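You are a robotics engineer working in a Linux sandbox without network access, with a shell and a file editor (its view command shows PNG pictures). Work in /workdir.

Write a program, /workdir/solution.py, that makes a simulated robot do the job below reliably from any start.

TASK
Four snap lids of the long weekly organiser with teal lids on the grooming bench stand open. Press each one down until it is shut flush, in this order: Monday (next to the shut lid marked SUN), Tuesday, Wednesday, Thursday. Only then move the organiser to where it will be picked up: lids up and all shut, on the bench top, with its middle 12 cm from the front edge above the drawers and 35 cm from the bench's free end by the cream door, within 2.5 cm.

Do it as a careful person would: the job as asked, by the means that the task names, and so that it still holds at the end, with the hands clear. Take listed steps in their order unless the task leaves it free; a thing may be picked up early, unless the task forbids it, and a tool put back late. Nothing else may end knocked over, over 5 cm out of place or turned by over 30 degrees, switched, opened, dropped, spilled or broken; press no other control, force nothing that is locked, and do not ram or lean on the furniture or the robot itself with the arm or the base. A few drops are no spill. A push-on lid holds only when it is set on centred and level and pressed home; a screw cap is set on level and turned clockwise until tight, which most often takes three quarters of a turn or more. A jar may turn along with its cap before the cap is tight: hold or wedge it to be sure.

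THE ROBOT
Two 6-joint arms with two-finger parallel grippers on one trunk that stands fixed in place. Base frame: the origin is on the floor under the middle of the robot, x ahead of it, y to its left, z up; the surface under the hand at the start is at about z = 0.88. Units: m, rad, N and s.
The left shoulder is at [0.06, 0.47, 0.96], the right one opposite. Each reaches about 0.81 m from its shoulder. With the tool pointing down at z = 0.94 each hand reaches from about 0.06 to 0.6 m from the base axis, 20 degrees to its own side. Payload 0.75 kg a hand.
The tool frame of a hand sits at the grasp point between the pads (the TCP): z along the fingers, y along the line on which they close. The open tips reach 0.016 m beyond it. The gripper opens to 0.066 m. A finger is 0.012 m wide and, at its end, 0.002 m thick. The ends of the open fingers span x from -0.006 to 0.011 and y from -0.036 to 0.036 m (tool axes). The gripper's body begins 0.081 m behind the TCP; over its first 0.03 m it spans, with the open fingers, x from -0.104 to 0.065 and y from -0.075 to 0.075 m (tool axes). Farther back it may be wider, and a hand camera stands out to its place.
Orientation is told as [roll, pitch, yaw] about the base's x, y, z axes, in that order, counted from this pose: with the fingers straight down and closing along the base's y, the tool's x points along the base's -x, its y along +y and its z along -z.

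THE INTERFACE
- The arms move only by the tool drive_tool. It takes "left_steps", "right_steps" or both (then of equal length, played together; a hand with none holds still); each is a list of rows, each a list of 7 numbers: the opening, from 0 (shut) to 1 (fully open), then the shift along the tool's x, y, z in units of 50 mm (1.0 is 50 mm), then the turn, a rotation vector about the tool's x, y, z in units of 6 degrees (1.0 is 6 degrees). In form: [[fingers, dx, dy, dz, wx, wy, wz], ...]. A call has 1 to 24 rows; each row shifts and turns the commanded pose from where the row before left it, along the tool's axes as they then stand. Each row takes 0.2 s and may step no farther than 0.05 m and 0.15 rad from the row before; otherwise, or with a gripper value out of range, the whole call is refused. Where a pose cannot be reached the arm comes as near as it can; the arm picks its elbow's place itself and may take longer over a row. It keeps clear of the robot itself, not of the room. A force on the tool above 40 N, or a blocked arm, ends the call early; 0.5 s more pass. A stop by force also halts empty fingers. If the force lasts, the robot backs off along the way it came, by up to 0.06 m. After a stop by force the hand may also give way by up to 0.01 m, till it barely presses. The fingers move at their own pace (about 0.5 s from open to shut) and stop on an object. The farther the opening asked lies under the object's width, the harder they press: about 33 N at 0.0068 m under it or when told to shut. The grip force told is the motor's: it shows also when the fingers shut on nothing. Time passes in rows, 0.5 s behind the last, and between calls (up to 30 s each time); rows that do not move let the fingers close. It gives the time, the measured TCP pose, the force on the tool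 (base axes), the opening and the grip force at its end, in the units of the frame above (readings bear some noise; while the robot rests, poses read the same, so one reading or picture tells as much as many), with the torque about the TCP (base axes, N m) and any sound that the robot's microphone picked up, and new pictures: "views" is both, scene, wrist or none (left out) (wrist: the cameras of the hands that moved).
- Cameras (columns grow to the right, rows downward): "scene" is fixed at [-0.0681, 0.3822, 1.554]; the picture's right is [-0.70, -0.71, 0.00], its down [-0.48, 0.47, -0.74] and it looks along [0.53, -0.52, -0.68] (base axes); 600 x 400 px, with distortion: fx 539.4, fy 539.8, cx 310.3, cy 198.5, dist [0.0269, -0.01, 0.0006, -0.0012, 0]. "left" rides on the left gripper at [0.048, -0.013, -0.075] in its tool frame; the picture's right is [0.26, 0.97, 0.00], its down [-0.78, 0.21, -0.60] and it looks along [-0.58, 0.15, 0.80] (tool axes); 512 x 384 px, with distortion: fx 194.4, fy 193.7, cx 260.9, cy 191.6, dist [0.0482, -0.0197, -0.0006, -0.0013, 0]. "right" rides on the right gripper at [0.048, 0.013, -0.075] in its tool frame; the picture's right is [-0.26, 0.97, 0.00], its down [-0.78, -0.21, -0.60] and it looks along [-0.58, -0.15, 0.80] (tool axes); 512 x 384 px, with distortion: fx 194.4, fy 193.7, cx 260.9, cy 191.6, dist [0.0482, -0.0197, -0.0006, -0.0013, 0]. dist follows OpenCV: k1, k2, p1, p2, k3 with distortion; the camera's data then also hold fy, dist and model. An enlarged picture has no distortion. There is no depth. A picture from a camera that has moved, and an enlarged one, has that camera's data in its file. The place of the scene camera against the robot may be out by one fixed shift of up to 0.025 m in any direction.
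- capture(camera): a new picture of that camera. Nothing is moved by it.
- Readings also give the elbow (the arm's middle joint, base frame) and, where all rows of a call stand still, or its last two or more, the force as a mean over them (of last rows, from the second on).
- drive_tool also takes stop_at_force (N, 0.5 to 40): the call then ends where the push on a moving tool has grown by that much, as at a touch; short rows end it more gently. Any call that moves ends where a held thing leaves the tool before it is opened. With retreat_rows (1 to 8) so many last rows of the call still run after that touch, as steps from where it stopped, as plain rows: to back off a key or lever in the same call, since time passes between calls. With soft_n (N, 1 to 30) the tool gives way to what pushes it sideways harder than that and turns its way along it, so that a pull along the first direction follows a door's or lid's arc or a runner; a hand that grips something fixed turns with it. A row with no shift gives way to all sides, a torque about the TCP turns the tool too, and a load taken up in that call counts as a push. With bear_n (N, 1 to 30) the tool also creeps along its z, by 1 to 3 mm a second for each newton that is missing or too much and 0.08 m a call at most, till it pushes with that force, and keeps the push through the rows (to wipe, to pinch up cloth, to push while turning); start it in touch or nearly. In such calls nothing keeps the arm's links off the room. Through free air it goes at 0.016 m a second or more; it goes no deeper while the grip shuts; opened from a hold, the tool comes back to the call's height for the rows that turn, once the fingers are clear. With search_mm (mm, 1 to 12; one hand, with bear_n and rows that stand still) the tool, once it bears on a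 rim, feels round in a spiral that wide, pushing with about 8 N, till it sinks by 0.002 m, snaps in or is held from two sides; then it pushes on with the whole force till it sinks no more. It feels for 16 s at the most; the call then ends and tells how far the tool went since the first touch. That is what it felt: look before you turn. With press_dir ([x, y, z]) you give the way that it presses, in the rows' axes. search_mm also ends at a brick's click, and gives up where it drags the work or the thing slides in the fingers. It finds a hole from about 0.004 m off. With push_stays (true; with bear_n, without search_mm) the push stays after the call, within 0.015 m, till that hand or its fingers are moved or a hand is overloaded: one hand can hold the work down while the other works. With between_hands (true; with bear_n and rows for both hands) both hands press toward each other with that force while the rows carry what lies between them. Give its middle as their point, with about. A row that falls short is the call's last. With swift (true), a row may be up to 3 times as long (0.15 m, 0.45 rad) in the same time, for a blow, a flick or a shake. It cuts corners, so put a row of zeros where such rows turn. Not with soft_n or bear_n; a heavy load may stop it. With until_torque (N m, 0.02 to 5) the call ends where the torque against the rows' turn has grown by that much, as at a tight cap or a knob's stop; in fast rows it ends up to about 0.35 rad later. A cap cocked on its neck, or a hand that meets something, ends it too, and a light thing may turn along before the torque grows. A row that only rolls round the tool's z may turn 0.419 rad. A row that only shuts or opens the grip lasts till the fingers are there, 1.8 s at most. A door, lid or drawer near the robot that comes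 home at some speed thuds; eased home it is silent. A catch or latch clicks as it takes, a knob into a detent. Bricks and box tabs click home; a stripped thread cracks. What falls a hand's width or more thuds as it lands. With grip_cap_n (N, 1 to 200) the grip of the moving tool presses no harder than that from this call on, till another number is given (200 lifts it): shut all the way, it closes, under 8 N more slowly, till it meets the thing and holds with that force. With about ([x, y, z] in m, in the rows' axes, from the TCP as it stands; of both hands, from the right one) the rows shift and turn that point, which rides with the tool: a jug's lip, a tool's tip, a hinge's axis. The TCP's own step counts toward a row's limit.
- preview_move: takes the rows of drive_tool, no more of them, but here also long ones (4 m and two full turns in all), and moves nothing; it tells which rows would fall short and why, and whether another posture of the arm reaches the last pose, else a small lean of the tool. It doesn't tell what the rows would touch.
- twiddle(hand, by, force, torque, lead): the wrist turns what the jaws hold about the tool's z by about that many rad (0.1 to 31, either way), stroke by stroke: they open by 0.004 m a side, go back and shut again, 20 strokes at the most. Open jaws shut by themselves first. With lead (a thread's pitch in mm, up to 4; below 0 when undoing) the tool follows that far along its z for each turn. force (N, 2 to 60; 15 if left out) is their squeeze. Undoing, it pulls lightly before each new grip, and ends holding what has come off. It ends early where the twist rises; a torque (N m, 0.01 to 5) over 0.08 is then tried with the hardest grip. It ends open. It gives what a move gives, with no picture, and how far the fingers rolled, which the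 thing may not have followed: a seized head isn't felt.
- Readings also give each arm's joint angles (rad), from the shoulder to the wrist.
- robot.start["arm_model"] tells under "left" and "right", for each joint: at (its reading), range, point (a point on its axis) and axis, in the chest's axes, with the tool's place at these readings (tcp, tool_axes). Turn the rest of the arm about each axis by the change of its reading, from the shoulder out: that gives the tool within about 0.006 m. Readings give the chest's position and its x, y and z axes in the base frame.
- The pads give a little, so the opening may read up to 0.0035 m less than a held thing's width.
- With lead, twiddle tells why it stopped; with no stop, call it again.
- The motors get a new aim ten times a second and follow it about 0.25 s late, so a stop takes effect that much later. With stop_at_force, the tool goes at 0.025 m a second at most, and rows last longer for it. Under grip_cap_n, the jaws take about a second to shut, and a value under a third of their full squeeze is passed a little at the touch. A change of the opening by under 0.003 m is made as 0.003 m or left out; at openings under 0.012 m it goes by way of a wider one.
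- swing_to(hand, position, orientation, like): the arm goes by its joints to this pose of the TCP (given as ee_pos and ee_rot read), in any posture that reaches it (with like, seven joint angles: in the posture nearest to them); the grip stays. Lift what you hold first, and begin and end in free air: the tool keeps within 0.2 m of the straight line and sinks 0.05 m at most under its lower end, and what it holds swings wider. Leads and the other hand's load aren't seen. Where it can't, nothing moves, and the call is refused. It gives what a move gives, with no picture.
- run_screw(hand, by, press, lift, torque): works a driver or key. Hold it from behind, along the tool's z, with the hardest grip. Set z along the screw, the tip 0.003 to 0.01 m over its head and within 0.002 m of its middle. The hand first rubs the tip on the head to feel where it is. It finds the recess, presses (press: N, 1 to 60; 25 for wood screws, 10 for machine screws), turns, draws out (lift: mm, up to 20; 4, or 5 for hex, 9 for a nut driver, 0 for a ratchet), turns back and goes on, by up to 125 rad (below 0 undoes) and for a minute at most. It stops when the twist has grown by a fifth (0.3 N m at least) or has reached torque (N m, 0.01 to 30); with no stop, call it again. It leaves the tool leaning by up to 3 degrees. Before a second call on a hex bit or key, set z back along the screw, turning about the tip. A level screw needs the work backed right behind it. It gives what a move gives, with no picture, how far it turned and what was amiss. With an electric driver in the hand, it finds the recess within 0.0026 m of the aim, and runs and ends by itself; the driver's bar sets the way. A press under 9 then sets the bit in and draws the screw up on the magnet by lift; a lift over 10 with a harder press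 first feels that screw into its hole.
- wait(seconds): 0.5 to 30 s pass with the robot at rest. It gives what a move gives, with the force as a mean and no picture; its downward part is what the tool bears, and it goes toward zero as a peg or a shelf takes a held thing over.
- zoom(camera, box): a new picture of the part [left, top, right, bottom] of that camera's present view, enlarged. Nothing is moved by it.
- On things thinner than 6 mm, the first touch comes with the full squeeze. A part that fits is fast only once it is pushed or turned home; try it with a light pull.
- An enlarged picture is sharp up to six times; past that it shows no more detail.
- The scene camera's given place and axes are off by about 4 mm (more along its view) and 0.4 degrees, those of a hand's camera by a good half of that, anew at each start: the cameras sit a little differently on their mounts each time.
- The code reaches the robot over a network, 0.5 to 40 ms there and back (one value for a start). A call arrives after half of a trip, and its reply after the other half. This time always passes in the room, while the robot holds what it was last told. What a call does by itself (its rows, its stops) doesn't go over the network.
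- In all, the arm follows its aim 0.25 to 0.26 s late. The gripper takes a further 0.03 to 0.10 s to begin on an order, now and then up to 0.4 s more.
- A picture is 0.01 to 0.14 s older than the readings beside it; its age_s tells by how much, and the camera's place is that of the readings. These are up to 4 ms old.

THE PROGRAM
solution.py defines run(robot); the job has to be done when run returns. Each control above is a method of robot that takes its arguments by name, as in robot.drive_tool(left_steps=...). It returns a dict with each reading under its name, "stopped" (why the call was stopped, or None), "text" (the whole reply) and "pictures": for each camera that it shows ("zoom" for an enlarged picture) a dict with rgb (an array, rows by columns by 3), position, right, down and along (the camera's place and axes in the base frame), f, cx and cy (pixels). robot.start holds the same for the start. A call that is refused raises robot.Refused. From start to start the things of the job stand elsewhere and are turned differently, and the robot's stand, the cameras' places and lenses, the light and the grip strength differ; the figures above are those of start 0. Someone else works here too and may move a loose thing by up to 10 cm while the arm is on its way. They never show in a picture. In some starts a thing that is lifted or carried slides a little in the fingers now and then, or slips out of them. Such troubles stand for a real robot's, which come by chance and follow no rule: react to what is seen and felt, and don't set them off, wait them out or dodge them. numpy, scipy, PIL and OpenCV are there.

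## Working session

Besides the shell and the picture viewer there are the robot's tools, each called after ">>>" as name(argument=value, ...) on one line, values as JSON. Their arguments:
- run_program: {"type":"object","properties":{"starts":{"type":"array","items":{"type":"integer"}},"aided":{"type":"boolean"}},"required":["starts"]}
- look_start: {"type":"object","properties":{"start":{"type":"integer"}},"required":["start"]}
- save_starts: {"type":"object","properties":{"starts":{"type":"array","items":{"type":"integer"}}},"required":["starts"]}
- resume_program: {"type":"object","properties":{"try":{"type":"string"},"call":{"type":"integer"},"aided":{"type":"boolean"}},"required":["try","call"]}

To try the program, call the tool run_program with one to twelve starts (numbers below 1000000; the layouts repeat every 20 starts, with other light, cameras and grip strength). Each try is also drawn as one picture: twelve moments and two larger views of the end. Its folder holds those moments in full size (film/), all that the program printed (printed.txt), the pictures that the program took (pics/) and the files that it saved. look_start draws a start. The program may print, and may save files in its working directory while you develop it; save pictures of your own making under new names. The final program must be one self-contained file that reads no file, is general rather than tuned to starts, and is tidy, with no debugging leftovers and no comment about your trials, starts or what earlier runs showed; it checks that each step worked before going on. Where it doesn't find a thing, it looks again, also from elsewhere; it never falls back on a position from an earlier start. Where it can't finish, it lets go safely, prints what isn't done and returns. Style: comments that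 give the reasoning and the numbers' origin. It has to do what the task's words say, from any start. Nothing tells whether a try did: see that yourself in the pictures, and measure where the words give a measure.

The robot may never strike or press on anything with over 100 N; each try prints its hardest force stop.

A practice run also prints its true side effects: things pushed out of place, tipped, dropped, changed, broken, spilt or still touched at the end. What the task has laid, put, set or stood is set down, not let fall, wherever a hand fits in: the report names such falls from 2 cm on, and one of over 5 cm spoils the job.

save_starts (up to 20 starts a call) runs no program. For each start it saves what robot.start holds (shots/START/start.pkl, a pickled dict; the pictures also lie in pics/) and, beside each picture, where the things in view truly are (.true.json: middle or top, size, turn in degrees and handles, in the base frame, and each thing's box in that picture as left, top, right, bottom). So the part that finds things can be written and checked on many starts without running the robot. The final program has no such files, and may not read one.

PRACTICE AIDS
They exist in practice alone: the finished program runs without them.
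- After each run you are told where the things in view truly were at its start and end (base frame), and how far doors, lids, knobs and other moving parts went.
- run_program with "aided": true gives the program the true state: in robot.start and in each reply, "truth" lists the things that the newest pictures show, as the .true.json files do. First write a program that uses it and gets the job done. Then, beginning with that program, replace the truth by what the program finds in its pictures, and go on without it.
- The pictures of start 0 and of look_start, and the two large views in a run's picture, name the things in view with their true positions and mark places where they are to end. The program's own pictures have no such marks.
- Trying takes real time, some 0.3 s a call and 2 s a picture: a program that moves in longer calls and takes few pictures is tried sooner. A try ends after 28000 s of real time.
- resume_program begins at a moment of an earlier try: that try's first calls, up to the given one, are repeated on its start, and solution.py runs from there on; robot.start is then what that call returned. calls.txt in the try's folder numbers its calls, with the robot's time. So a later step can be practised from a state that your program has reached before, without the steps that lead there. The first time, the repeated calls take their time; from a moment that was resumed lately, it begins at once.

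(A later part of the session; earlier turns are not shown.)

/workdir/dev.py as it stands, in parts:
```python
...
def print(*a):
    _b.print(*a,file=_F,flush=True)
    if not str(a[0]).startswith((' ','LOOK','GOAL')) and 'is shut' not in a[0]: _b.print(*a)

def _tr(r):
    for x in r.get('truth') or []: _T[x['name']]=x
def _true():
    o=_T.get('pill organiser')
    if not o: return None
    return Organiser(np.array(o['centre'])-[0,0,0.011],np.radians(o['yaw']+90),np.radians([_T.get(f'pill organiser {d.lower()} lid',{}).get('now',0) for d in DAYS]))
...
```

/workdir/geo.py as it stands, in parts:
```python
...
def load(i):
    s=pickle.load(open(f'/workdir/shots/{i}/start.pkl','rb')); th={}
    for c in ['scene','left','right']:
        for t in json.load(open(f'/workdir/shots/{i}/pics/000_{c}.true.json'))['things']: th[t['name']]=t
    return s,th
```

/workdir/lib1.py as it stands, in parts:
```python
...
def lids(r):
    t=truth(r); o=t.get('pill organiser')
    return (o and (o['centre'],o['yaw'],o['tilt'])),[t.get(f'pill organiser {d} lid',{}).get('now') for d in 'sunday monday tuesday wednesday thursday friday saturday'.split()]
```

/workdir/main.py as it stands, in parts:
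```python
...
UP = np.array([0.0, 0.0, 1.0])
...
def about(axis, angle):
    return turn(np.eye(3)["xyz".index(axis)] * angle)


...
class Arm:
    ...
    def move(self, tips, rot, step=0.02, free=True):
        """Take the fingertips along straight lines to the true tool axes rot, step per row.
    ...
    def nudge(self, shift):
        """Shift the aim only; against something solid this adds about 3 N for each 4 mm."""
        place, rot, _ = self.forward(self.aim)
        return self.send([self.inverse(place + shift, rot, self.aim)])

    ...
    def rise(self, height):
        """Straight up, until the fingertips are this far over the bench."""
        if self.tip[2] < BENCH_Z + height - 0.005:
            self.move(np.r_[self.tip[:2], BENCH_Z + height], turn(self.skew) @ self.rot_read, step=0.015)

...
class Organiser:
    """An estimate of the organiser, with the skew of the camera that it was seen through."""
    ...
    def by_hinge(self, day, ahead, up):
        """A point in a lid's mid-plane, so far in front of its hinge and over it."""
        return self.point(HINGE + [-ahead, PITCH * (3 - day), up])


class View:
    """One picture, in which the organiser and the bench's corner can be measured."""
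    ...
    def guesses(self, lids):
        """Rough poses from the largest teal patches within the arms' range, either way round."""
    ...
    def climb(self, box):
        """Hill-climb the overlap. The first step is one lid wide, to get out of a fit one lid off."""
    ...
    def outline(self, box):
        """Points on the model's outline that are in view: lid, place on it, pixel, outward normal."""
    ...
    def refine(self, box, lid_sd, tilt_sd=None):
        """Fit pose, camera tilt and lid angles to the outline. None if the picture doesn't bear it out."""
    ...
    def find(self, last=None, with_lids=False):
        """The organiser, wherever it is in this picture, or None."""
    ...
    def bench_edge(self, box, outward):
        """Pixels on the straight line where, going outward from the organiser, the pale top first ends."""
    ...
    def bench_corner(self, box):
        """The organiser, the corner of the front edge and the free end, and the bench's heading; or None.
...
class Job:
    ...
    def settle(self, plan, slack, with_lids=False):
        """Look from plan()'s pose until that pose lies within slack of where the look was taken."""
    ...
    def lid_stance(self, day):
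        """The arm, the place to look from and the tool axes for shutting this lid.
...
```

```bash
cd /workdir && grep -v "stops so far" runs/012_start28/dev.txt | awk '/Thursday is shut/{f=1} f' | cut -c1-210
```

```text
Thursday is shut
    mv r t93.4 [0.377 0.066 1.084] err [ 2.  -0.3 -7. ] F [7.6 7.9 7.9] op 0.066 
LOOK r t94.1 lean 45 d [6.2 8.2 0.6] 0.5 skew [ 0.4 -0.4  2.3] lids [0.1 1.  0.7 1.3 1.  1.1 0.2] TRUE [ 0.427 -0.035  0.88 ] 3 tilt 0 [-0. -0. -0. -0.] 
  CORNER (array([0.25 , 0.154, 0.88 ]), np.float64(1.2), array([0.1, 0.6, 2.3])) [32, 45]
    mv r t95.5 [0.4   0.045 1.044] err [ 4.7 -0.9  1.8] F [19.1 21.4  6.3] op 0.066 
LOOK r t96.2 lean 45 d [ 2.   9.  -1.5] 0.8 skew [1.1 0.8 2.3] lids [0.1 1.  0.7 1.3 1.  1.1 0.2] TRUE [ 0.427 -0.035  0.88 ] 3 tilt 0 [-0. -0. -0. -0.] 
  CORNER (array([0.249, 0.155, 0.879]), np.float64(1.5), array([0.8, 0.5, 2.3])) [17, 23]
GOAL [ 0.3777 -0.1919  0.8793] 1.5 rel [ -52.2 -165.2]
    mv r t98.2 [ 0.427 -0.027  0.946] err [0.3 0.3 2.6] F [-19.6 -18.   -6.2] op 0.066 
LOOK r t98.9 lean 20 d [ 0.2  4.9 -2.1] 0.3 skew [0.  2.1 1.3] lids [0.1 1.  0.7 1.3 1.  1.1 0.1] TRUE [ 0.427 -0.035  0.88 ] 3 tilt 0 [-0. -0. -0. -0.] 
    mv r t99.9 [ 0.424 -0.03   0.945] err [ 0.9  0.6 -0.9] F [19.8 18.4  3.1] op 0.066 
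LOOK r t100.6 lean 20 d [-0.4  5.  -1.5] 0.4 skew [-0.1  2.6  1.3] lids [0.1 1.  0.7 1.3 1.  1.1 0.1] TRUE [ 0.427 -0.035  0.88 ] 3 tilt 0 [-0. -0. -0. -0.] 
    mv r t102.0 [ 0.424 -0.03   0.92 ] err [ 0.8 -0.   0. ] F [5.2 3.5 7.4] op 0.066 
    mv r t104.1 [ 0.424 -0.03   0.885] err [-1.1  0.8  0.3] F [4.  3.8 6.6] op 0.066 
    mv r t107.8 [ 0.424 -0.03   0.895] err [-1.1 -1.2 -0.3] F [ -1.3  -1.  -10.4] op 0.0477 
      HELD [0.426, -0.036, 0.902] yaw -87.0 tilt 0 tip [ 0.4225 -0.0313  0.8952] sun [0.418, 0.059, 0.915] sat [0.429, -0.132, 0.915]
    mv r t109.8 [ 0.367 -0.032  0.895] err [-0.5 -0.1 -0.2] F [15.4 17.4 -1.6] op 0.0477 
      HELD [0.371, -0.037, 0.902] yaw -89.0 tilt 1 tip [ 0.3667 -0.0317  0.8953] sun [0.367, 0.059, 0.914] sat [0.369, -0.133, 0.915]
    mv r t113.7 [ 0.371 -0.195  0.895] err [-0.4  0.8  3.3] F [14.  10.5 -4.6] op 0.0477 
      HELD [0.374, -0.197, 0.907] yaw -89.0 tilt 2 tip [ 0.371  -0.1944  0.8988] sun [0.37, -0.101, 0.922] sat [0.372, -0.293, 0.917]
    mv r t115.1 [ 0.371 -0.194  0.887] err [-0.5 -0.9 -0.9] F [1.7 0.9 6.2] op 0.0477 
      HELD [0.374, -0.197, 0.895] yaw -90.0 tilt 1 tip [ 0.3705 -0.1954  0.8866] sun [0.37, -0.102, 0.91] sat [0.371, -0.294, 0.905]
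      nudge [ 0.3714 -0.195   0.8843] [2.9 1.8 6.8]
      nudge [ 0.372  -0.1945  0.883 ] [2.3 0.1 9.8]
      nudge [ 0.3729 -0.1933  0.8827] [ 4.1  0.9 13.3]
    mv r t121.2 [ 0.373 -0.193  0.95 ] err [-0.5  0.2  3.8] F [ -0.4  -0.1 -11. ] op 0.0657 
    mv r t122.5 [ 0.372 -0.193  0.99 ] err [-0.6 -0.7  3.1] F [-0.5  0.5 -9. ] op 0.0306 
    mv r t127.4 [ 0.352 -0.195  1.006] err [0.3 0.6 1.6] F [ 9.9 12.4  3.7] op 0.0 
LOOK r t128.1 lean 30 d [-0.8  9.1  5.1] 0.3 skew [-2.1  0.7 -1.4] lids [0.1 1.  1.3 1.1 1.1 1.1 0.2] TRUE [ 0.376 -0.196  0.88 ] 1 tilt 0 [-0. -0. -0. -0.] 
    mv r t135.5 [ 0.325 -0.094  1.084] err [ 0.6 -0.4 -2. ] F [12.1 11.6  4. ] op 0.0657 
    mv r t142.4 [ 0.28 -0.52  1.08] err [-1.7 -3.4  0.2] F [10.5 -3.   4. ] op 0.0657 
LOOK r t142.4 lean 45 d [-27.8 -24.9 -26.2] 0.3 skew [0.3 0.2 0. ] lids [0.1 1.  1.3 1.1 1.1 1.1 0.2] TRUE [ 0.376 -0.196  0.88 ] 1 tilt 0 [-0. -0. -0. -0.] SEARCHED
    mv r t148.0 [ 0.318 -0.148  1.044] err [-3.3  2.6 -1.7] F [-11.4  -5.   -5.9] op 0.0657 
LOOK r t148.7 lean 45 d [  0.4 -10.1   1.3] 0.4 skew [-2.3  1.4  1.4] lids [0.1 1.  1.3 1.1 1.1 1.1 0.2] TRUE [ 0.376 -0.196  0.88 ] 1 tilt 0 [-0. -0. -0. -0.] 
  CORNER (array([0.252, 0.116, 0.88 ]), np.float64(-0.7), array([-2.2,  2.2,  1.4])) [117, 28]
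    mv r t150.5 [ 0.294 -0.083  1.084] err [-3.5  2.4 -1.3] F [ -8.3 -11.2  -5.4] op 0.0657 
LOOK r t151.2 lean 45 d [-4.4 -5.4 -1.6] 0.6 skew [-2.9  3.6  1.4] lids [0.1 1.  1.3 1.1 1.1 1.1 0.2] TRUE [ 0.376 -0.196  0.88 ] 1 tilt 0 [-0. -0. -0. -0.] 
  CORNER (array([0.248, 0.132, 0.88 ]), np.float64(-0.3), array([-2.9,  2.4,  1.4])) [94, 27]
GOAL [ 0.366  -0.2188  0.8802] -0.3 rel [ -9.4 -17.7]
    mv r t153.6 [ 0.372 -0.201  0.947] err [-1.7 -0.9 -1.5] F [1.5 2.  7.4] op 0.0657 
LOOK r t154.3 lean 20 d [ 0.6  1.4 -3. ] 0.2 skew [0.8 2.1 0.9] lids [0.1 1.  1.3 1.1 1.1 1.1 0.2] TRUE [ 0.376 -0.196  0.88 ] 1 tilt 0 [-0. -0. -0. -0.] 
    mv r t155.3 [ 0.374 -0.195  0.944] err [ 0.3  1.9 -0.1] F [-12.4  -8.1  -3.8] op 0.0657 
LOOK r t156.1 lean 20 d [ 0.7  1.9 -2.7] 0.3 skew [0.5 2.3 0.9] lids [0.2 1.  1.3 1.1 1.1 1.1 0.2] TRUE [ 0.376 -0.196  0.88 ] 1 tilt 0 [-0. -0. -0. -0.] 
    mv r t157.5 [ 0.374 -0.194  0.919] err [ 0.5  1.3 -0.5] F [1.5 2.1 6.7] op 0.0657 
    mv r t159.5 [ 0.374 -0.194  0.884] err [ 0.7  0.4 -0.1] F [2.4 1.8 7. ] op 0.0657 
    mv r t163.1 [ 0.374 -0.194  0.894] err [0.8 1.  0.5] F [ -0.6  -1.5 -10.6] op 0.048 
      HELD [0.377, -0.195, 0.902] yaw -89.0 tilt 0 tip [ 0.3745 -0.1932  0.8949] sun [0.372, -0.099, 0.914] sat [0.376, -0.291, 0.915]
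    mv r t164.1 [ 0.364 -0.194  0.894] err [-0.3  0.5  1.1] F [14.5  8.3 -3.2] op 0.048 
      HELD [0.367, -0.196, 0.902] yaw -90.0 tilt 0 tip [ 0.3641 -0.1937  0.8955] sun [0.365, -0.1, 0.915] sat [0.363, -0.292, 0.916]
    mv r t165.0 [ 0.364 -0.212  0.894] err [ 0.7 -0.3 -0.2] F [14.5  9.1 -2.7] op 0.048 
      HELD [0.368, -0.214, 0.901] yaw -91.0 tilt 0 tip [ 0.365  -0.2121  0.8941] sun [0.366, -0.118, 0.914] sat [0.364, -0.31, 0.914]
    mv r t166.2 [ 0.365 -0.212  0.886] err [ 0.7 -0.6 -0.9] F [2.8 1.7 6.4] op 0.048 
      HELD [0.369, -0.214, 0.893] yaw -91.0 tilt 0 tip [ 0.3657 -0.2127  0.8855] sun [0.368, -0.118, 0.906] sat [0.364, -0.31, 0.905]
      nudge [ 0.366  -0.2125  0.8838] [1.8 2.3 8.2]
      nudge [ 0.367  -0.2119  0.8834] [ 1.2  0.  12.2]
    mv r t171.6 [ 0.367 -0.211  0.95 ] err [-0.1  0.6  1.5] F [ -1.4   0.8 -10.5] op 0.0657 
    mv r t173.2 [ 0.367 -0.211  0.99 ] err [ 1.2 -1.   2. ] F [ 3.6  4.1 -5.2] op 0.0222 
    mv r t178.1 [ 0.346 -0.212  1.004] err [-0.8 -0.2 -0.8] F [0.1 1.9 4.7] op 0.0 
LOOK r t178.8 lean 30 d [-0.9  8.   4.5] 0.5 skew [-2.3  0.8 -1.5] lids [0.2 1.1 1.6 1.2 1.1 1.1 0.2] TRUE [ 0.37  -0.213  0.88 ] -1 tilt 0 [-0. -0. -0. -0.] 
    mv r t180.1 [ 0.347 -0.173  1.012] err [-1.6 -0.6 -3.8] F [ -6.3 -13.3  -6. ] op 0.0 
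LOOK r t180.8 lean 30 d [0.3 9.8 5.1] -0.4 skew [-1.5  0.1 -1.5] lids [0.2 0.6 0.7 0.7 0.7 1.  0.3] TRUE [ 0.37  -0.213  0.88 ] -1 tilt 0 [-0. -0. -0. -0.] 
    mv r t181.9 [ 0.357 -0.171  0.978] err [ 2.4 -0.8 -0.4] F [-0.3  2.7  7.3] op 0.0 
  NEAR [-1.8  1.  -0.9] | d [-1.5 10.8  4.2] -0.2 skew [
    mv r t184.3 [ 0.357 -0.171  0.931] err [0.  0.2 0.4] F [1.6 1.9 7.3] op 0.0 
    mv r t185.2 [ 0.357 -0.171  0.921] err [0.1 0.2 0.1] F [1.6 1.7 8. ] op 0.0 
    mv r t186.5 [ 0.356 -0.171  0.91 ] err [0.8 0.8 1.8] F [1.9 2.6 8.1] op 0.0 
      nudge [ 0.3576 -0.169   0.9118] [ 0.2  2.3 12.3]
      nudge [ 0.3584 -0.168   0.9115] [ 1.9  6.2 19.5]
      nudge [ 0.3584 -0.1677  0.9115] [ 2.4  7.5 23. ]
      nudge [ 0.3583 -0.1676  0.9114] [ 2.2  8.1 29. ]
      nudge [ 0.3582 -0.1675  0.9116] [ 1.8  8.2 31.6]
      nudge [ 0.3581 -0.1674  0.9114] [ 1.7  9.4 36. ]
      nudge [ 0.3582 -0.1673  0.9122] [-0.1 -1.9  1.4]
  PRESS steps 7 F [-0.1 -1.9  1.4] drift [1.7 2.7 0.2] click False tip [-12.1  35.9  27. ]
    mv r t193.6 [ 0.358 -0.167  0.99 ] err [ 0.3  1.4 -1.8] F [  0.4  -0.7 -10.1] op 0.0 
    mv r t194.5 [ 0.349 -0.171  1.012] err [ 0.   0.9 -0.4] F [  1.   -0.5 -10.6] op 0.0 
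LOOK r t195.2 lean 30 d [0.7 9.8 5.2] 0.1 skew [-1.5  0.1 -1.5] lids [0.2 0.7 0.7 0.7 0.8 1.  0.3] TRUE [ 0.372 -0.211  0.88 ] -1 tilt 0 [-0. -0. -0. -0.] 
    mv r t196.4 [ 0.36  -0.169  0.978] err [ 1.6 -1.8 -1.3] F [-1.   2.9  7.1] op 0.0 
  NEAR [-2.1  0.8 -0.7] | d [-1.4 10.6  4.5] 0.3 skew [-
    mv r t198.7 [ 0.36  -0.169  0.931] err [ 0.1  0.  -0.6] F [1.9 2.  7.6] op 0.0 
    mv r t199.6 [ 0.359 -0.169  0.921] err [-0.3 -0.8  0. ] F [2.  1.8 7.5] op 0.0 
    mv r t200.9 [ 0.358 -0.169  0.91 ] err [ 2.1 -0.1  1.8] F [0.4 1.  9. ] op 0.0 
      nudge [ 0.3611 -0.1679  0.9118] [ 0.8  1.  13.9]
      nudge [ 0.3617 -0.1676  0.9116] [ 2.1  5.1 20. ]
      nudge [ 0.3619 -0.1671  0.9115] [ 3.3  7.9 23.5]
      nudge [ 0.3617 -0.167   0.9114] [ 3.2  7.  28.2]
      nudge [ 0.3616 -0.1668  0.9115] [ 1.7  7.9 31. ]
      nudge [ 0.3616 -0.1667  0.9113] [ 0.2  7.1 36.8]
  PRESS steps 6 F [ 0.2  7.1 36.8] drift [ 1.7  2.4 -0.6] click False tip [-11.1  34.5  26.2]
    mv r t207.2 [ 0.362 -0.167  0.99 ] err [-0.4 -0.1  0.7] F [  0.2   0.3 -10.1] op 0.0 
    mv r t208.0 [ 0.351 -0.169  1.012] err [ 1.6 -1.1 -0. ] F [ 0.9 -1.1 -9.9] op 0.0 
LOOK r t208.7 lean 30 d [1.  9.8 5. ] -0.8 skew [-1.4  0.1 -1.5] lids [0.2 0.6 0.7 0.7 0.7 1.  0.4] TRUE [ 0.373 -0.21   0.88 ] 0 tilt 0 [-0. -0. -0. -0.] 
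Tuesday is shut
    mv r t215.9 [ 0.324 -0.107  1.084] err [ 0.3 -0.9 -0.1] F [13.9  8.5  6.5] op 0.066 
LOOK r t216.6 lean 45 d [10.   5.4 -2.1] 0.2 skew [ 1.5 -1.2  2.1] lids [0.2 0.6 0.7 0.7 0.7 1.  0.4] TRUE [ 0.373 -0.21   0.88 ] 0 tilt 0 [-0. -0. -0. -0.] 
  CORNER (array([0.247, 0.153, 0.877]), np.float64(0.8), array([0.9, 1.3, 2.1])) [123, 33]
GOAL [ 0.3717 -0.1953  0.877 ] 0.8 rel [-3.1 11.2]
the organiser stands 12 mm from its place, all lids shut
    mv r t222.7 [ 0.28 -0.52  1.08] err [ 0.7 -2.4 -0.1] F [11.6 -4.3  9.8] op 0.066 
 END [ 0.373 -0.21   0.88 ] 0.0 [-0. -0. -0. -0. -0. -0. -0.]
```

```bash
cd /workdir && grep -B6 -A3 SEARCHED runs/012_start19/dev.txt | cut -c1-200; echo; awk '/Thursday is shut/{f=1} f' runs/012_start14/dev.txt | cut -c1-190 | head -32
```

```text
    mv r t72.7 [ 0.378 -0.033  0.99 ] err [ 1.  -0.8 -3. ] F [ 1.3  0.6 -8.3] op 0.0 
    mv r t73.4 [ 0.369 -0.036  1.007] err [-2.3  2.5 -1. ] F [ 0.1  0.5 -8. ] op 0.0 
LOOK r t74.2 lean 30 d [-1.2  5.7  0.2] 0.5 skew [-0.5 -0.9 -1.5] lids [ 0.   0.1  0.4  0.3  0.2  0.2 -0.1] TRUE [ 0.395 -0.012  0.88 ] 2 tilt 0 [-0. -0. -0. -0.] 
Thursday is shut
    mv r t81.3 [0.344 0.087 1.084] err [-0.4 -0.9  1.4] F [ -7.1 -11.6  -2.7] op 0.066 
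    mv r t89.5 [ 0.28 -0.52  1.08] err [-0.8 -2.1 -0.4] F [-0.3 -1.2  3.6] op 0.066 
LOOK r t89.5 lean 45 d [16.  -2.9  3.9] 0.4 skew [-0.6 -0.9  0. ] lids [ 0.   0.1  0.4  0.4  0.2  0.2 -0.1] TRUE [ 0.395 -0.012  0.88 ] 2 tilt 0 [-0. -0. -0. -0.] SEARCHED
    mv r t96.5 [0.381 0.058 1.044] err [-1.6  1.3  0.7] F [-8.  -8.8 -2.3] op 0.066 
LOOK r t97.2 lean 45 d [-2.3  7.  -1.1] 0.4 skew [0.3 2.9 0.2] lids [ 0.   0.1  0.4  0.3  0.2  0.2 -0.1] TRUE [ 0.395 -0.012  0.88 ] 2 tilt 0 [-0. -0. -0. -0.] 
  CORNER (array([0.253, 0.199, 0.881]), np.float64(2.3), array([-0.1, -1. ,  0.2])) [31, 41]

Thursday is shut
    mv r t91.8 [0.363 0.081 1.084] err [ 2.8 -0.5  0.8] F [-14.1 -19.4 -10.2] op 0.0658 
LOOK r t92.5 lean 45 d [ 7.7  6.7 -9.1] 0.0 skew [ 1.9  1.  -0.7] lids [ 0.   0.1  0.2  0.2  0.2  0.2 -0.1] TRUE [ 0.41  -0.004  0.88 ] 2 tilt 0 [-0. -0. -0. -0.] 
  CORNER (array([0.251, 0.208, 0.868]), np.float64(0.4), array([ 2.3,  3. , -0.7])) [77, 44]
    mv r t93.9 [0.381 0.077 1.044] err [ 2.3 -2.6 -6. ] F [19.  23.4  5.3] op 0.0658 
LOOK r t94.6 lean 45 d [  0.9   8.6 -12.1] 0.6 skew [ 2.8  2.7 -0.7] lids [ 0.   0.1  0.2  0.2  0.2  0.2 -0.1] TRUE [ 0.41  -0.004  0.88 ] 2 tilt 0 [-0. -0. -0. -0.] 
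  CORNER (array([0.242, 0.234, 0.861]), np.float64(-3.0), array([ 5.5,  8.8, -0.7])) [25, 41]
    mv r t96.2 [0.311 0.12  1.084] err [-2.6  0.4  3.2] F [-11.8 -24.8 -10.8] op 0.0658 
LOOK r t97.0 lean 45 d [  8.7  15.3 -12.8] -0.4 skew [ 3.8  1.6 -0.7] lids [ 0.   0.1  0.2  0.2  0.2  0.2 -0.1] TRUE [ 0.41  -0.004  0.88 ] 2 tilt 0 [-0. -0. -0. -0.] 
  CORNER (array([0.249, 0.218, 0.864]), np.float64(0.8), array([ 3.7,  3.2, -0.7])) [71, 38]
GOAL [ 0.3744 -0.1299  0.8642] 0.8 rel [ -39.1 -141. ]
    mv r t99.6 [0.411 0.011 0.931] err [-0.6 -0.9  1. ] F [0.8 2.1 4.8] op 0.0658 
LOOK r t100.3 lean 25 d [-1.6  0.9 -9.9] -0.3 skew [ 1.9  3.6 -2.7] lids [ 0.   0.1  0.2  0.1  0.2  0.2 -0.1] TRUE [ 0.41  -0.004  0.88 ] 2 tilt 0 [-0. -0. -0. -0.] 
    mv r t101.5 [0.41  0.01  0.937] err [2.3 0.5 3.2] F [-4.2 -4.5 -7.8] op 0.0658 
    mv r t102.2 [ 0.405 -0.003  0.937] err [ 1.   1.9 -3.2] F [17.6 19.  -0.4] op 0.0658 
LOOK r t103.0 lean 20 d [-0.8  0.4 -9.7] -0.3 skew [ 1.8  3.7 -2.7] lids [ 0.   0.1  0.2  0.1  0.3  0.2 -0.1] TRUE [ 0.41  -0.004  0.88 ] 2 tilt 0 [-0. -0. -0. -0.] 
    mv r t104.2 [ 0.406 -0.004  0.912] err [ 0.8 -1.5  1.6] F [3.4 2.1 5.7] op 0.0658 
    mv r t106.4 [ 0.406 -0.004  0.877] err [-0.2 -0.7  2. ] F [ 4.5  2.2 11. ] op 0.0658 
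    mv r t110.7 [ 0.406 -0.004  0.887] err [-3.5 -2.  -6.6] F [ 4.5  5.1 -7.9] op 0.0478 
      HELD [0.405, -0.005, 0.893] yaw -88.0 tilt 0 tip [ 0.4027 -0.0057  0.8807] sun [0.399, 0.091, 0.906] sat [0.406, -0.101, 0.906]
    mv r t112.3 [ 0.37  -0.004  0.887] err [-0.5  1.   1.3] F [15.9 18.7 -1.4] op 0.0475 
      HELD [0.372, -0.003, 0.9] yaw -89.0 tilt 0 tip [ 0.3691 -0.0033  0.8886] sun [0.368, 0.093, 0.913] sat [0.37, -0.099, 0.913]
    mv r t115.5 [ 0.371 -0.13   0.887] err [0.2 0.6 5.2] F [11.8 12.  -3.1] op 0.0475 
      HELD [0.375, -0.127, 0.905] yaw -90.0 tilt 2 tip [ 0.3717 -0.1293  0.8925] sun [0.371, -0.032, 0.92] sat [0.372, -0.224, 0.915]
    mv r t117.1 [ 0.372 -0.129  0.879] err [ 1.  -0.3  0.2] F [1.6 1.1 7.9] op 0.0475 
      HELD [0.376, -0.128, 0.891] yaw -90.0 tilt 1 tip [ 0.3727 -0.1296  0.8795] sun [0.373, -0.032, 0.905] sat [0.373, -0.224, 0.904]
      nudge [ 0.3728 -0.1295  0.8794] [ 2.2  0.2 14.8]
    mv r t121.0 [ 0.377 -0.13   0.95 ] err [-1.5  2.2  1.1] F [ 0.4  0.8 -9.8] op 0.0655 
    mv r t122.4 [ 0.375 -0.128  0.99 ] err [ 0.2 -0.6  2.9] F [ 1.   0.4 -8.1] op 0.0425 
    mv r t127.7 [ 0.352 -0.13   0.997] err [-0.3  1.6  1. ] F [ 7.4 14.5  1.1] op 0.0 
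LOOK r t128.4 lean 30 d [7.8 5.6 3.1] 0.2 skew [ 1.2  1.2 -4.2] lids [ 0.   0.6  0.4  0.2  0.3  0.2 -0.1] TRUE [ 0.376 -0.128  0.88 ] 0 tilt 0 [-0. -0. -0. -0.] 
    mv r t135.8 [ 0.334 -0.03   1.084] err [ 2.5  0.1 -1.2] F [ 7.4  8.5 -0.9] op 0.0658 
```

```bash
cd /workdir && python - <<'E'
import glob,json,numpy as np
from PIL import Image
def near(d,tip):
    out=[]
    for p in sorted(glob.glob(d+'/pics/*_right.png')):
        j=json.load(open(p[:-4]+'.json'))
        if j['position'][2]>1.11 and j['along'][2]<-0.95: out.append((p,j['position']))
    return out
for d in ('runs/012_start28','runs/012_start19','runs/012_start14'):
    for o in near(d,0): print(o)
E
```

```text
('runs/012_start28/pics/085_right.png', [0.3914, 0.0301, 1.1699])
('runs/012_start28/pics/087_right.png', [0.4149, 0.0099, 1.14])
('runs/012_start28/pics/120_right.png', [0.339, -0.1308, 1.1751])
('runs/012_start28/pics/126_right.png', [0.3292, -0.1809, 1.1361])
('runs/012_start28/pics/128_right.png', [0.3005, -0.1158, 1.1768])
('runs/012_start28/pics/191_right.png', [0.3382, -0.1433, 1.1772])
('runs/012_start19/pics/075_right.png', [0.3576, 0.0532, 1.1794])
('runs/012_start19/pics/085_right.png', [0.3947, 0.0259, 1.139])
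('runs/012_start19/pics/087_right.png', [0.3305, 0.0864, 1.1783])
('runs/012_start19/pics/116_right.png', [0.3383, -0.0785, 1.181])
('runs/012_start14/pics/083_right.png', [0.3769, 0.0499, 1.1805])
('runs/012_start14/pics/085_right.png', [0.3912, 0.0457, 1.1345])
('runs/012_start14/pics/087_right.png', [0.3062, 0.0961, 1.185])
('runs/012_start14/pics/120_right.png', [0.348, -0.0606, 1.1793])
('runs/012_start14/pics/149_right.png', [0.3417, -0.0787, 1.1772])
```

```bash
cd /workdir && python - <<'E'
from PIL import Image
L=['012_start28/pics/087_right','012_start28/pics/120_right','012_start28/pics/128_right','012_start19/pics/075_right','012_start14/pics/085_right','012_start28/pics/116_right']
import os
W=Image.new('RGB',(1536,768))
for i,n in enumerate(L):
    p=f'runs/{n}.png'
    if not os.path.exists(p): print('no',p,[f for f in sorted(os.listdir(os.path.dirname(p))) if f.startswith('11')]); continue
    W.paste(Image.open(p),(512*(i%3),384*(i//3)))
W.save('v.png')
E
```

```text
no runs/012_start28/pics/116_right.png ['115_right.json', '115_right.png', '115_scene.json', '115_scene.png']
```

View /workdir/v.png

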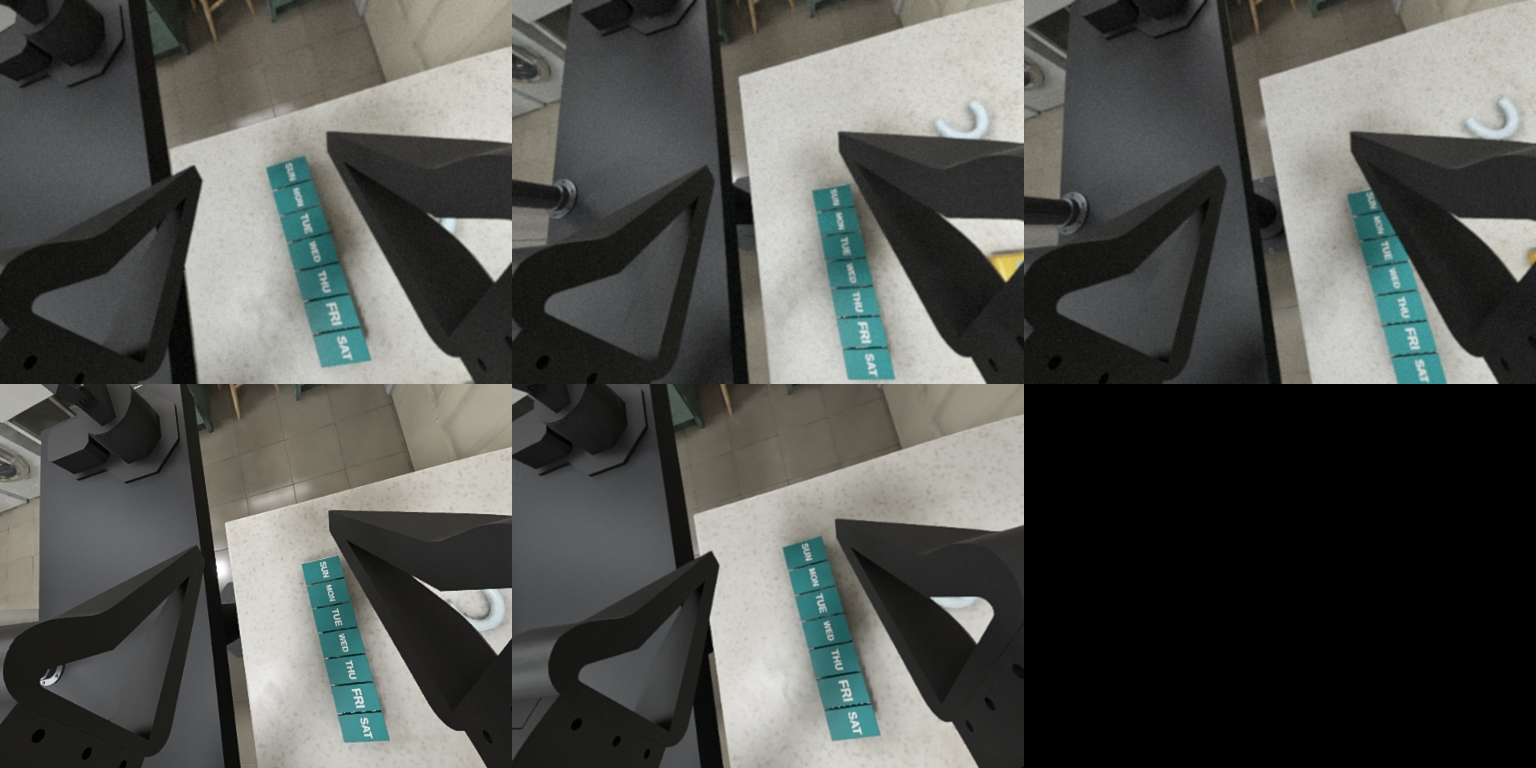

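```bash
cd /workdir && cat > sc.py <<'E'
import pickle,json,numpy as np,cv2,glob,sys
from PIL import Image
import main as M, rep
ims=[]
for n in range(20):
    s=pickle.load(open(f'shots/{n}/start.pkl','rb')); p=s['pictures']['scene']
    d=json.load(open(f'shots/{n}/pics/000_scene.true.json')); d=d if isinstance(d,list) else d['things']
    true=np.array([x for x in d if x['name']=='pill organiser'][0]['centre'])-[0,0,.011]
    gt=np.r_[np.array(rep.T[n])+[-.21,.03],.88]
    v=M.View(p); box=v.find(); c=v.bench_corner(box)
    E=[v.bench_edge(box,o) for o in np.array([[-1,0,0],[0,1,0]])]
    if c:
        g=c[1]+M.about('z',c[2])@[.12,-.35,0]
        print(n,'rel',(((g-c[0].place)-(gt-true))[:2]*1e3).round(),np.degrees(c[2]).round(1),np.degrees(c[0].skew[:2]).round(1),list(map(len,E)))
    else: print(n,None,list(map(len,E)))
    im=p['rgb'].copy()
    for e in E:
        for q in e: cv2.circle(im,tuple(q.round().astype(int).tolist()),2,(255,0,255))
    ims.append(cv2.resize(im,(330,220),interpolation=cv2.INTER_AREA))
Image.fromarray(np.vstack([np.hstack(ims[i:i+5]) for i in range(0,20,5)])).save('v.png')
E
python sc.py
```

```text
0 rel [-15.   6.] -0.1 [0.1 0. ] [128, 55]
1 rel [ 2. -0.] 0.1 [0.1 0.2] [109, 69]
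2 rel [1. 9.] 0.2 [-0.3  0.1] [162, 65]
3 rel [-27.  -2.] -3.6 [-1.1  2.6] [27, 61]
4 rel [ 1. -1.] -0.3 [ 0.1 -0. ] [155, 44]
5 None [20, 37]
6 rel [ 1. -1.] 0.2 [-0.1  0.1] [91, 62]
7 rel [2. 3.] 0.1 [ 0.1 -0. ] [171, 34]
8 rel [-0.  6.] -0.3 [-0.   0.1] [72, 23]
9 None [109, 15]
10 rel [1. 6.] 0.5 [ 0.5 -0.1] [182, 27]
11 rel [-14.  -1.] 0.1 [-0.3  0.3] [69, 107]
12 rel [-0. -3.] -0.2 [-0.1 -0.2] [47, 73]
13 rel [-15.  -2.] -0.7 [-0.2  0.4] [69, 59]
14 rel [-0. -1.] -0.2 [-0.1 -0. ] [84, 87]
15 rel [-16.  -2.] 0.3 [-0.3  0.4] [65, 62]
16 rel [ 0. -1.] 0.1 [-0.   0.2] [46, 79]
17 rel [-8.  0.] -0.1 [0.1 0.2] [63, 70]
18 rel [ 1. -1.] 0.1 [0.1 0.1] [174, 53]
19 rel [-15.  -1.] -0.3 [-0.2  0.2] [59, 58]
```

View /workdir/v.png

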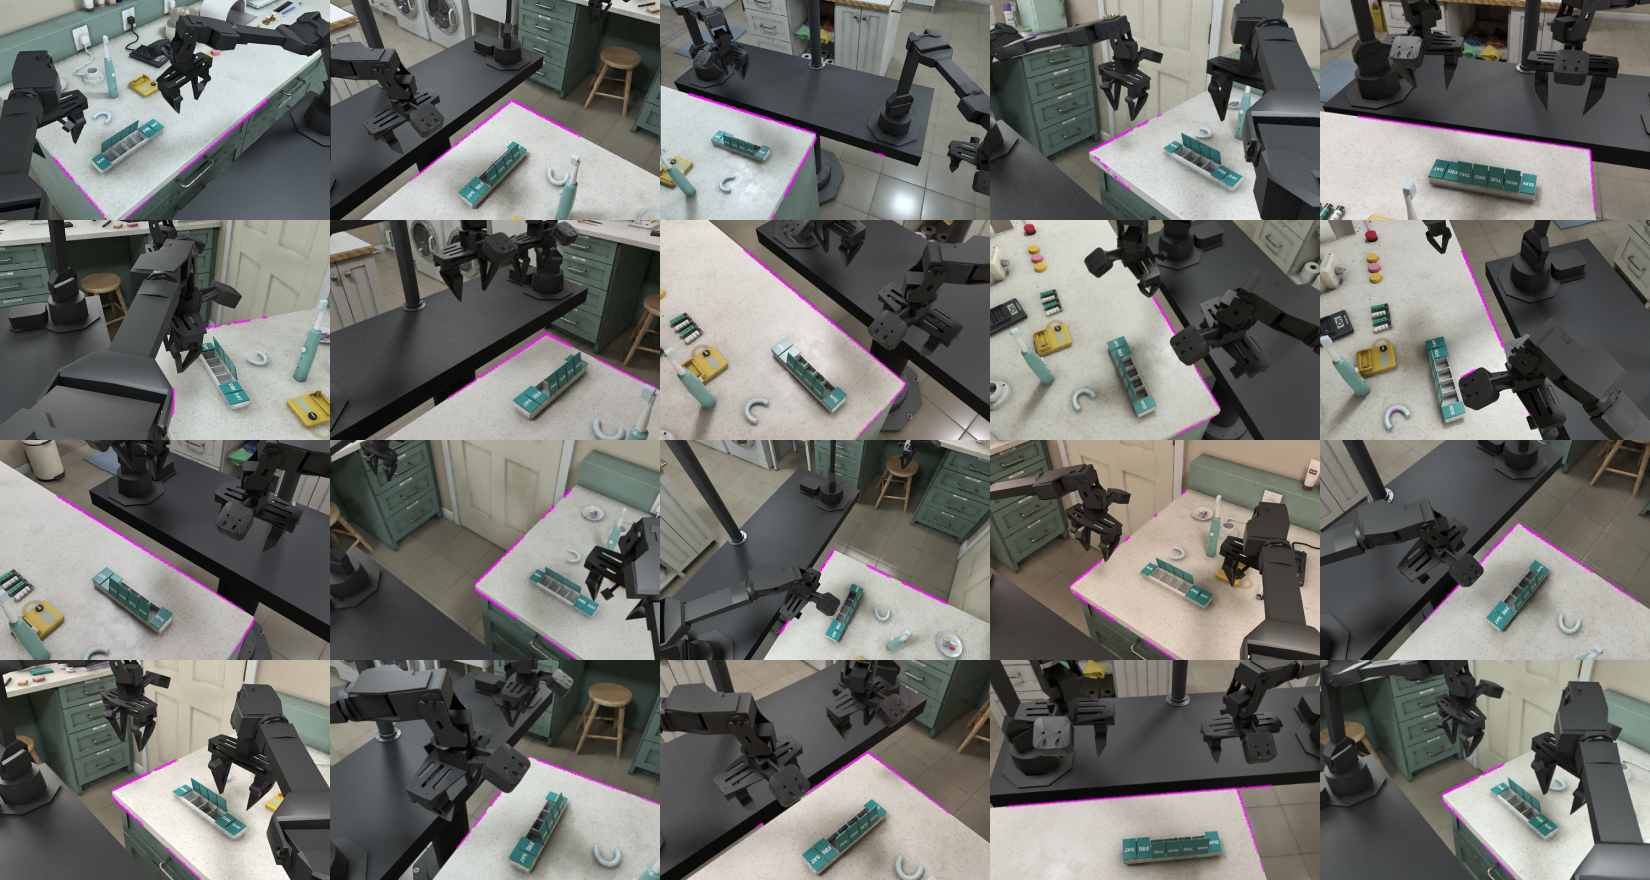

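```bash
cd /workdir && cat > rp2.py <<'E'
import pickle,json,numpy as np,types,sys
from scipy.spatial.transform import Rotation
import main as M, rep
def view(d,name,skew=(0,0,0),side='right'):
    L=pickle.load(open(d+'/log.pkl','rb')); p=rep.pic(f'{d}/pics/{name}_{side}.png')
    def cam(r):
        R=Rotation.from_euler('xyz',r[side+'_ee_rot']).as_matrix()@M.DOWN; return np.array(r[side+'_ee_pos'])+R@[.048,.013 if side=='right' else -.013,-.075],R
    s,r,sk=min([e for e in L if e[0]==side],key=lambda e:np.linalg.norm(cam(e[1])[0]-p['position'])); R=cam(r)[1]; tcp=np.array(r[side+'_ee_pos'])
    arm=types.SimpleNamespace(tip=tcp+R@M.TIP,tcp_now=tcp,rot_read=R,opening=r[side+'_opening'],skew=sk)
    return M.View(p,arm),arm
if __name__=='__main__':
  for d,name,last in (('runs/012_start19','075',M.Organiser([.394,-.006,.88],.04,np.zeros(7))),('runs/012_start28','120',M.Organiser([.375,-.187,.885],.02,np.zeros(7)))):
    v,arm=view(d,name); b=v.find(last); print(d,np.degrees(arm.skew),b and (b.place,np.degrees(b.yaw),np.degrees(b.skew)))
    st=list(v.guesses(last.lids))+[M.Organiser(last.place,last.yaw,last.lids,v.skew)]
    for s in st:
        r,sc=v.climb(s); f=v.refine(r,0.003); print('  ',s.place.round(3),round(s.yaw,2),'->',r.place.round(3),round(r.yaw,2),round(sc),len(v.outline(r)[0]),f and f.place.round(3))
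    if b:
        s=M.View(rep.pic(f'{d}/pics/{name}_scene.png')).find(b); print(' scene',s and (s.place,np.degrees(s.yaw)))
E
python rp2.py
cat > exp.py <<'E'

def run(robot):
    job=Job(robot); job.box=View(robot.start['pictures']['scene']).find()
    def ang(day):
        _tr(robot.capture(camera=job.arm.side)); return np.degrees(_true().lids[day]).round(2)
    for day,stop in ((1,0.010),(2,0.007),(3,0.005),(4,0.003)):
        arm,rot=job.settle(lambda: job.lid_stance(day),0.02,with_lids=True)
        b=job.box
        arc=lambda r,a: b.by_hinge(day,r*np.cos(a),r*np.sin(a)+0.002)
        a=b.lids[day]; be=arc(.042,a+.52)
        arm.move(np.r_[be[:2],b.by_hinge(day,0,.07)[2]],rot); arm.move(be,rot,step=.01)
        arm.move([arc(.036,x) for x in np.arange(a,.35,-.25)]+[arc(.038,.3)],rot,step=.008)
        print('day',day,'at .3',ang(day))
        arm.move(arc(.038,0)+stop*UP,rot,step=.004,free=False); print('stop',stop,ang(day),arm.force,arm.clicks)
        for k in range(day-1):
            arm.nudge(-0.002*UP); print('n',ang(day),arm.force,arm.clicks)
        arm.rise(.11); print('released',ang(day))
        job.box.lids[day]=0
    job.settle(lambda: job.lid_stance(3),0.02,with_lids=True); print('seen',np.degrees(job.box.lids).round(1),np.degrees(_true().lids))
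E
cat main.py dev.py exp.py > solution.py
```

```text
runs/012_start19 [-0.49688684 -0.93913838 -1.52705901] (array([ 0.39807129, -0.00993734,  0.88390914]), np.float64(0.5987879632687976), array([-1.00917241,  0.10553899, -1.52705901]))
   [ 0.399 -0.01   0.88 ] 0.02 -> [ 0.403 -0.01   0.88 ] 0.0 5808 67 [ 0.398 -0.01   0.884]
   [ 0.399 -0.01   0.88 ] -3.12 -> [ 0.395 -0.009  0.882] -3.12 5816 70 [ 0.391 -0.01   0.884]
   [ 0.394 -0.006  0.88 ] 0.04 -> [ 0.401 -0.008  0.884] 0.01 5811 72 [ 0.398 -0.01   0.884]
 scene (array([0.41582128, 0.098386  , 0.87766507]), np.float64(-2.1196709468513664))
runs/012_start28 [-2.0736977   0.65441037 -1.35191453] (array([ 0.39578315, -0.19361163,  0.88469748]), np.float64(-2.077175406018471), array([ 1.41758026, -6.41392717, -1.35191453]))
   [ 0.371 -0.208  0.88 ] 3.11 -> [ 0.367 -0.207  0.884] 3.11 6099 85 [ 0.389 -0.193  0.885]
   [ 0.371 -0.208  0.88 ] -0.03 -> [ 0.373 -0.208  0.884] -0.03 6079 85 [ 0.396 -0.194  0.885]
   [ 0.375 -0.187  0.885] 0.02 -> [ 0.375 -0.208  0.883] -0.04 6040 82 [ 0.396 -0.194  0.885]
 scene (array([ 0.35075694, -0.21603493,  0.85924709]), np.float64(1.2870914644639866))
```

>>> run_program(starts=[28], aided=true)

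```text
start 28: the program ran to its end; ended at 68 s after 63 calls; force stops 0; side effects: none; picture: runs/013_start28/film.png
truly, at the start (base frame, m): pill organiser monday lid middle [0.439, 0.032, 0.928], turned to 75.0 degrees (shut 0.0, open 120.0); pill organiser tuesday lid middle [0.439, 0.0, 0.928], turned to 75.0 degrees (shut 0.0, open 120.0); pill organiser wednesday lid middle [0.439, -0.032, 0.928], turned to 75.0 degrees (shut 0.0, open 120.0); pill organiser thursday lid middle [0.439, -0.064, 0.928], turned to 75.0 degrees (shut 0.0, open 120.0); pill organiser middle [0.422, -0.032, 0.891], turned -90.0 degrees; pill organiser saturday lid middle [0.419, -0.128, 0.904], turned to -0.0 degrees (shut 0.0, open 120.0); pill organiser friday lid middle [0.419, -0.096, 0.904], turned to -0.0 degrees (shut 0.0, open 120.0); pill organiser sunday lid middle [0.419, 0.064, 0.904], turned to -0.0 degrees (shut 0.0, open 120.0); toothbrush head middle [0.616, -0.116, 1.073], turned -90.0 degrees; electric toothbrush button middle [0.603, -0.116, 0.978], slid to -0.0 (shut 0.0, open 0.003); night guard middle [0.555, -0.03, 0.886], turned -160.0 degrees; battery tester test button middle [0.556, -0.252, 0.899], slid to -0.0 (shut 0.0, open 0.003); electric toothbrush middle [0.62, -0.116, 0.966], turned -90.0 degrees; dental drawer middle [0.445, -0.154, 0.752], slid to 0.0 (shut 0.0, open 0.39); battery tester middle [0.58, -0.23, 0.894], turned -90.0 degrees; white aa cell middle [0.55, -0.332, 0.887], turned -175.0 degrees
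truly, at the end (base frame, m): pill organiser monday lid middle [0.406, 0.027, 0.906], turned to 4.6 degrees (shut 0.0, open 120.0); pill organiser tuesday lid middle [0.409, -0.005, 0.906], turned to 4.5 degrees (shut 0.0, open 120.0); pill organiser wednesday lid middle [0.413, -0.037, 0.906], turned to 4.6 degrees (shut 0.0, open 120.0); pill organiser thursday lid middle [0.417, -0.068, 0.906], turned to 4.6 degrees (shut 0.0, open 120.0); pill organiser middle [0.416, -0.036, 0.891], turned -83.0 degrees; pill organiser friday lid middle [0.421, -0.1, 0.904], turned to -0.0 degrees (shut 0.0, open 120.0); pill organiser sunday lid middle [0.402, 0.059, 0.904], turned to -0.0 degrees (shut 0.0, open 120.0); pill organiser saturday lid middle [0.425, -0.132, 0.904], turned to -0.0 degrees (shut 0.0, open 120.0); night guard middle [0.555, -0.03, 0.886], turned -160.0 degrees; toothbrush head middle [0.616, -0.116, 1.073], turned -90.0 degrees; electric toothbrush middle [0.62, -0.116, 0.966], turned -90.0 degrees; dental drawer middle [0.445, -0.154, 0.752], slid to 0.0 (shut 0.0, open 0.39); tester bay spring middle [0.604, -0.205, 0.904], slid to -0.0 (shut 0.0, open 0.003); battery tester test button middle [0.556, -0.252, 0.899], slid to -0.0 (shut 0.0, open 0.003); battery tester middle [0.58, -0.23, 0.894], turned -90.0 degrees; white aa cell middle [0.55, -0.332, 0.887], turned -175.0 degrees
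truly, parts that move: pill organiser monday lid turns from 0 (shut) to 120 (open) degrees: 75 at the start, 4.4 to 75 on the way, 4.6 at the end; pill organiser tuesday lid turns from 0 (shut) to 120 (open) degrees: 75 at the start, 4.2 to 75 on the way, 4.5 at the end; pill organiser wednesday lid turns from 0 (shut) to 120 (open) degrees: 75 at the start, 4.4 to 75 on the way, 4.6 at the end; pill organiser thursday lid turns from 0 (shut) to 120 (open) degrees: 75 at the start, 4.1 to 75 on the way, 4.6 at the end; pill organiser saturday lid turns from 0 (shut) to 120 (open) degrees: -0 at the start, -0 to -0 on the way, -0 at the end; pill organiser friday lid turns from 0 (shut) to 120 (open) degrees: -0 at the start, -0 to -0 on the way, -0 at the end; pill organiser sunday lid turns from 0 (shut) to 120 (open) degrees: -0 at the start, -0 to -0 on the way, -0 at the end; electric toothbrush button slides from 0 (shut) to 3 (open) mm: -0 at the start, -0 to -0 on the way, -0 at the end
day 1 at .3 4.4
stop 0.01 4.5 [ 12.8 -20.1   0.9] 0
released 4.6
day 2 at .3 4.4
stop 0.007 4.2 [ 13.4 -23.9   1.9] 0
n 4.2 [ 15.1 -22.9   1.8] 0
released 4.5
day 3 at .3 4.5
stop 0.005 4.4 [ 13.5 -23.6   2.1] 0
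n 4.4 [ 12.9 -22.3   1.1] 0
n 4.4 [ 11.3 -18.    1.9] 0
released 4.6
day 4 at .3 4.8
stop 0.003 4.4 [ 9.4 19.7  1.1] 0
n 4.3 [ 8.8 18.1  2.2] 0
n 4.2 [ 8.8 18.5  2.5] 0
n 4.1 [ 8.  17.4  2.9] 0
released 4.6
seen [0.1 4.7 4.6 4.7 4.8 1.1 0.1] [-0.   4.6  4.5  4.6  4.6 -0.  -0. ]
```

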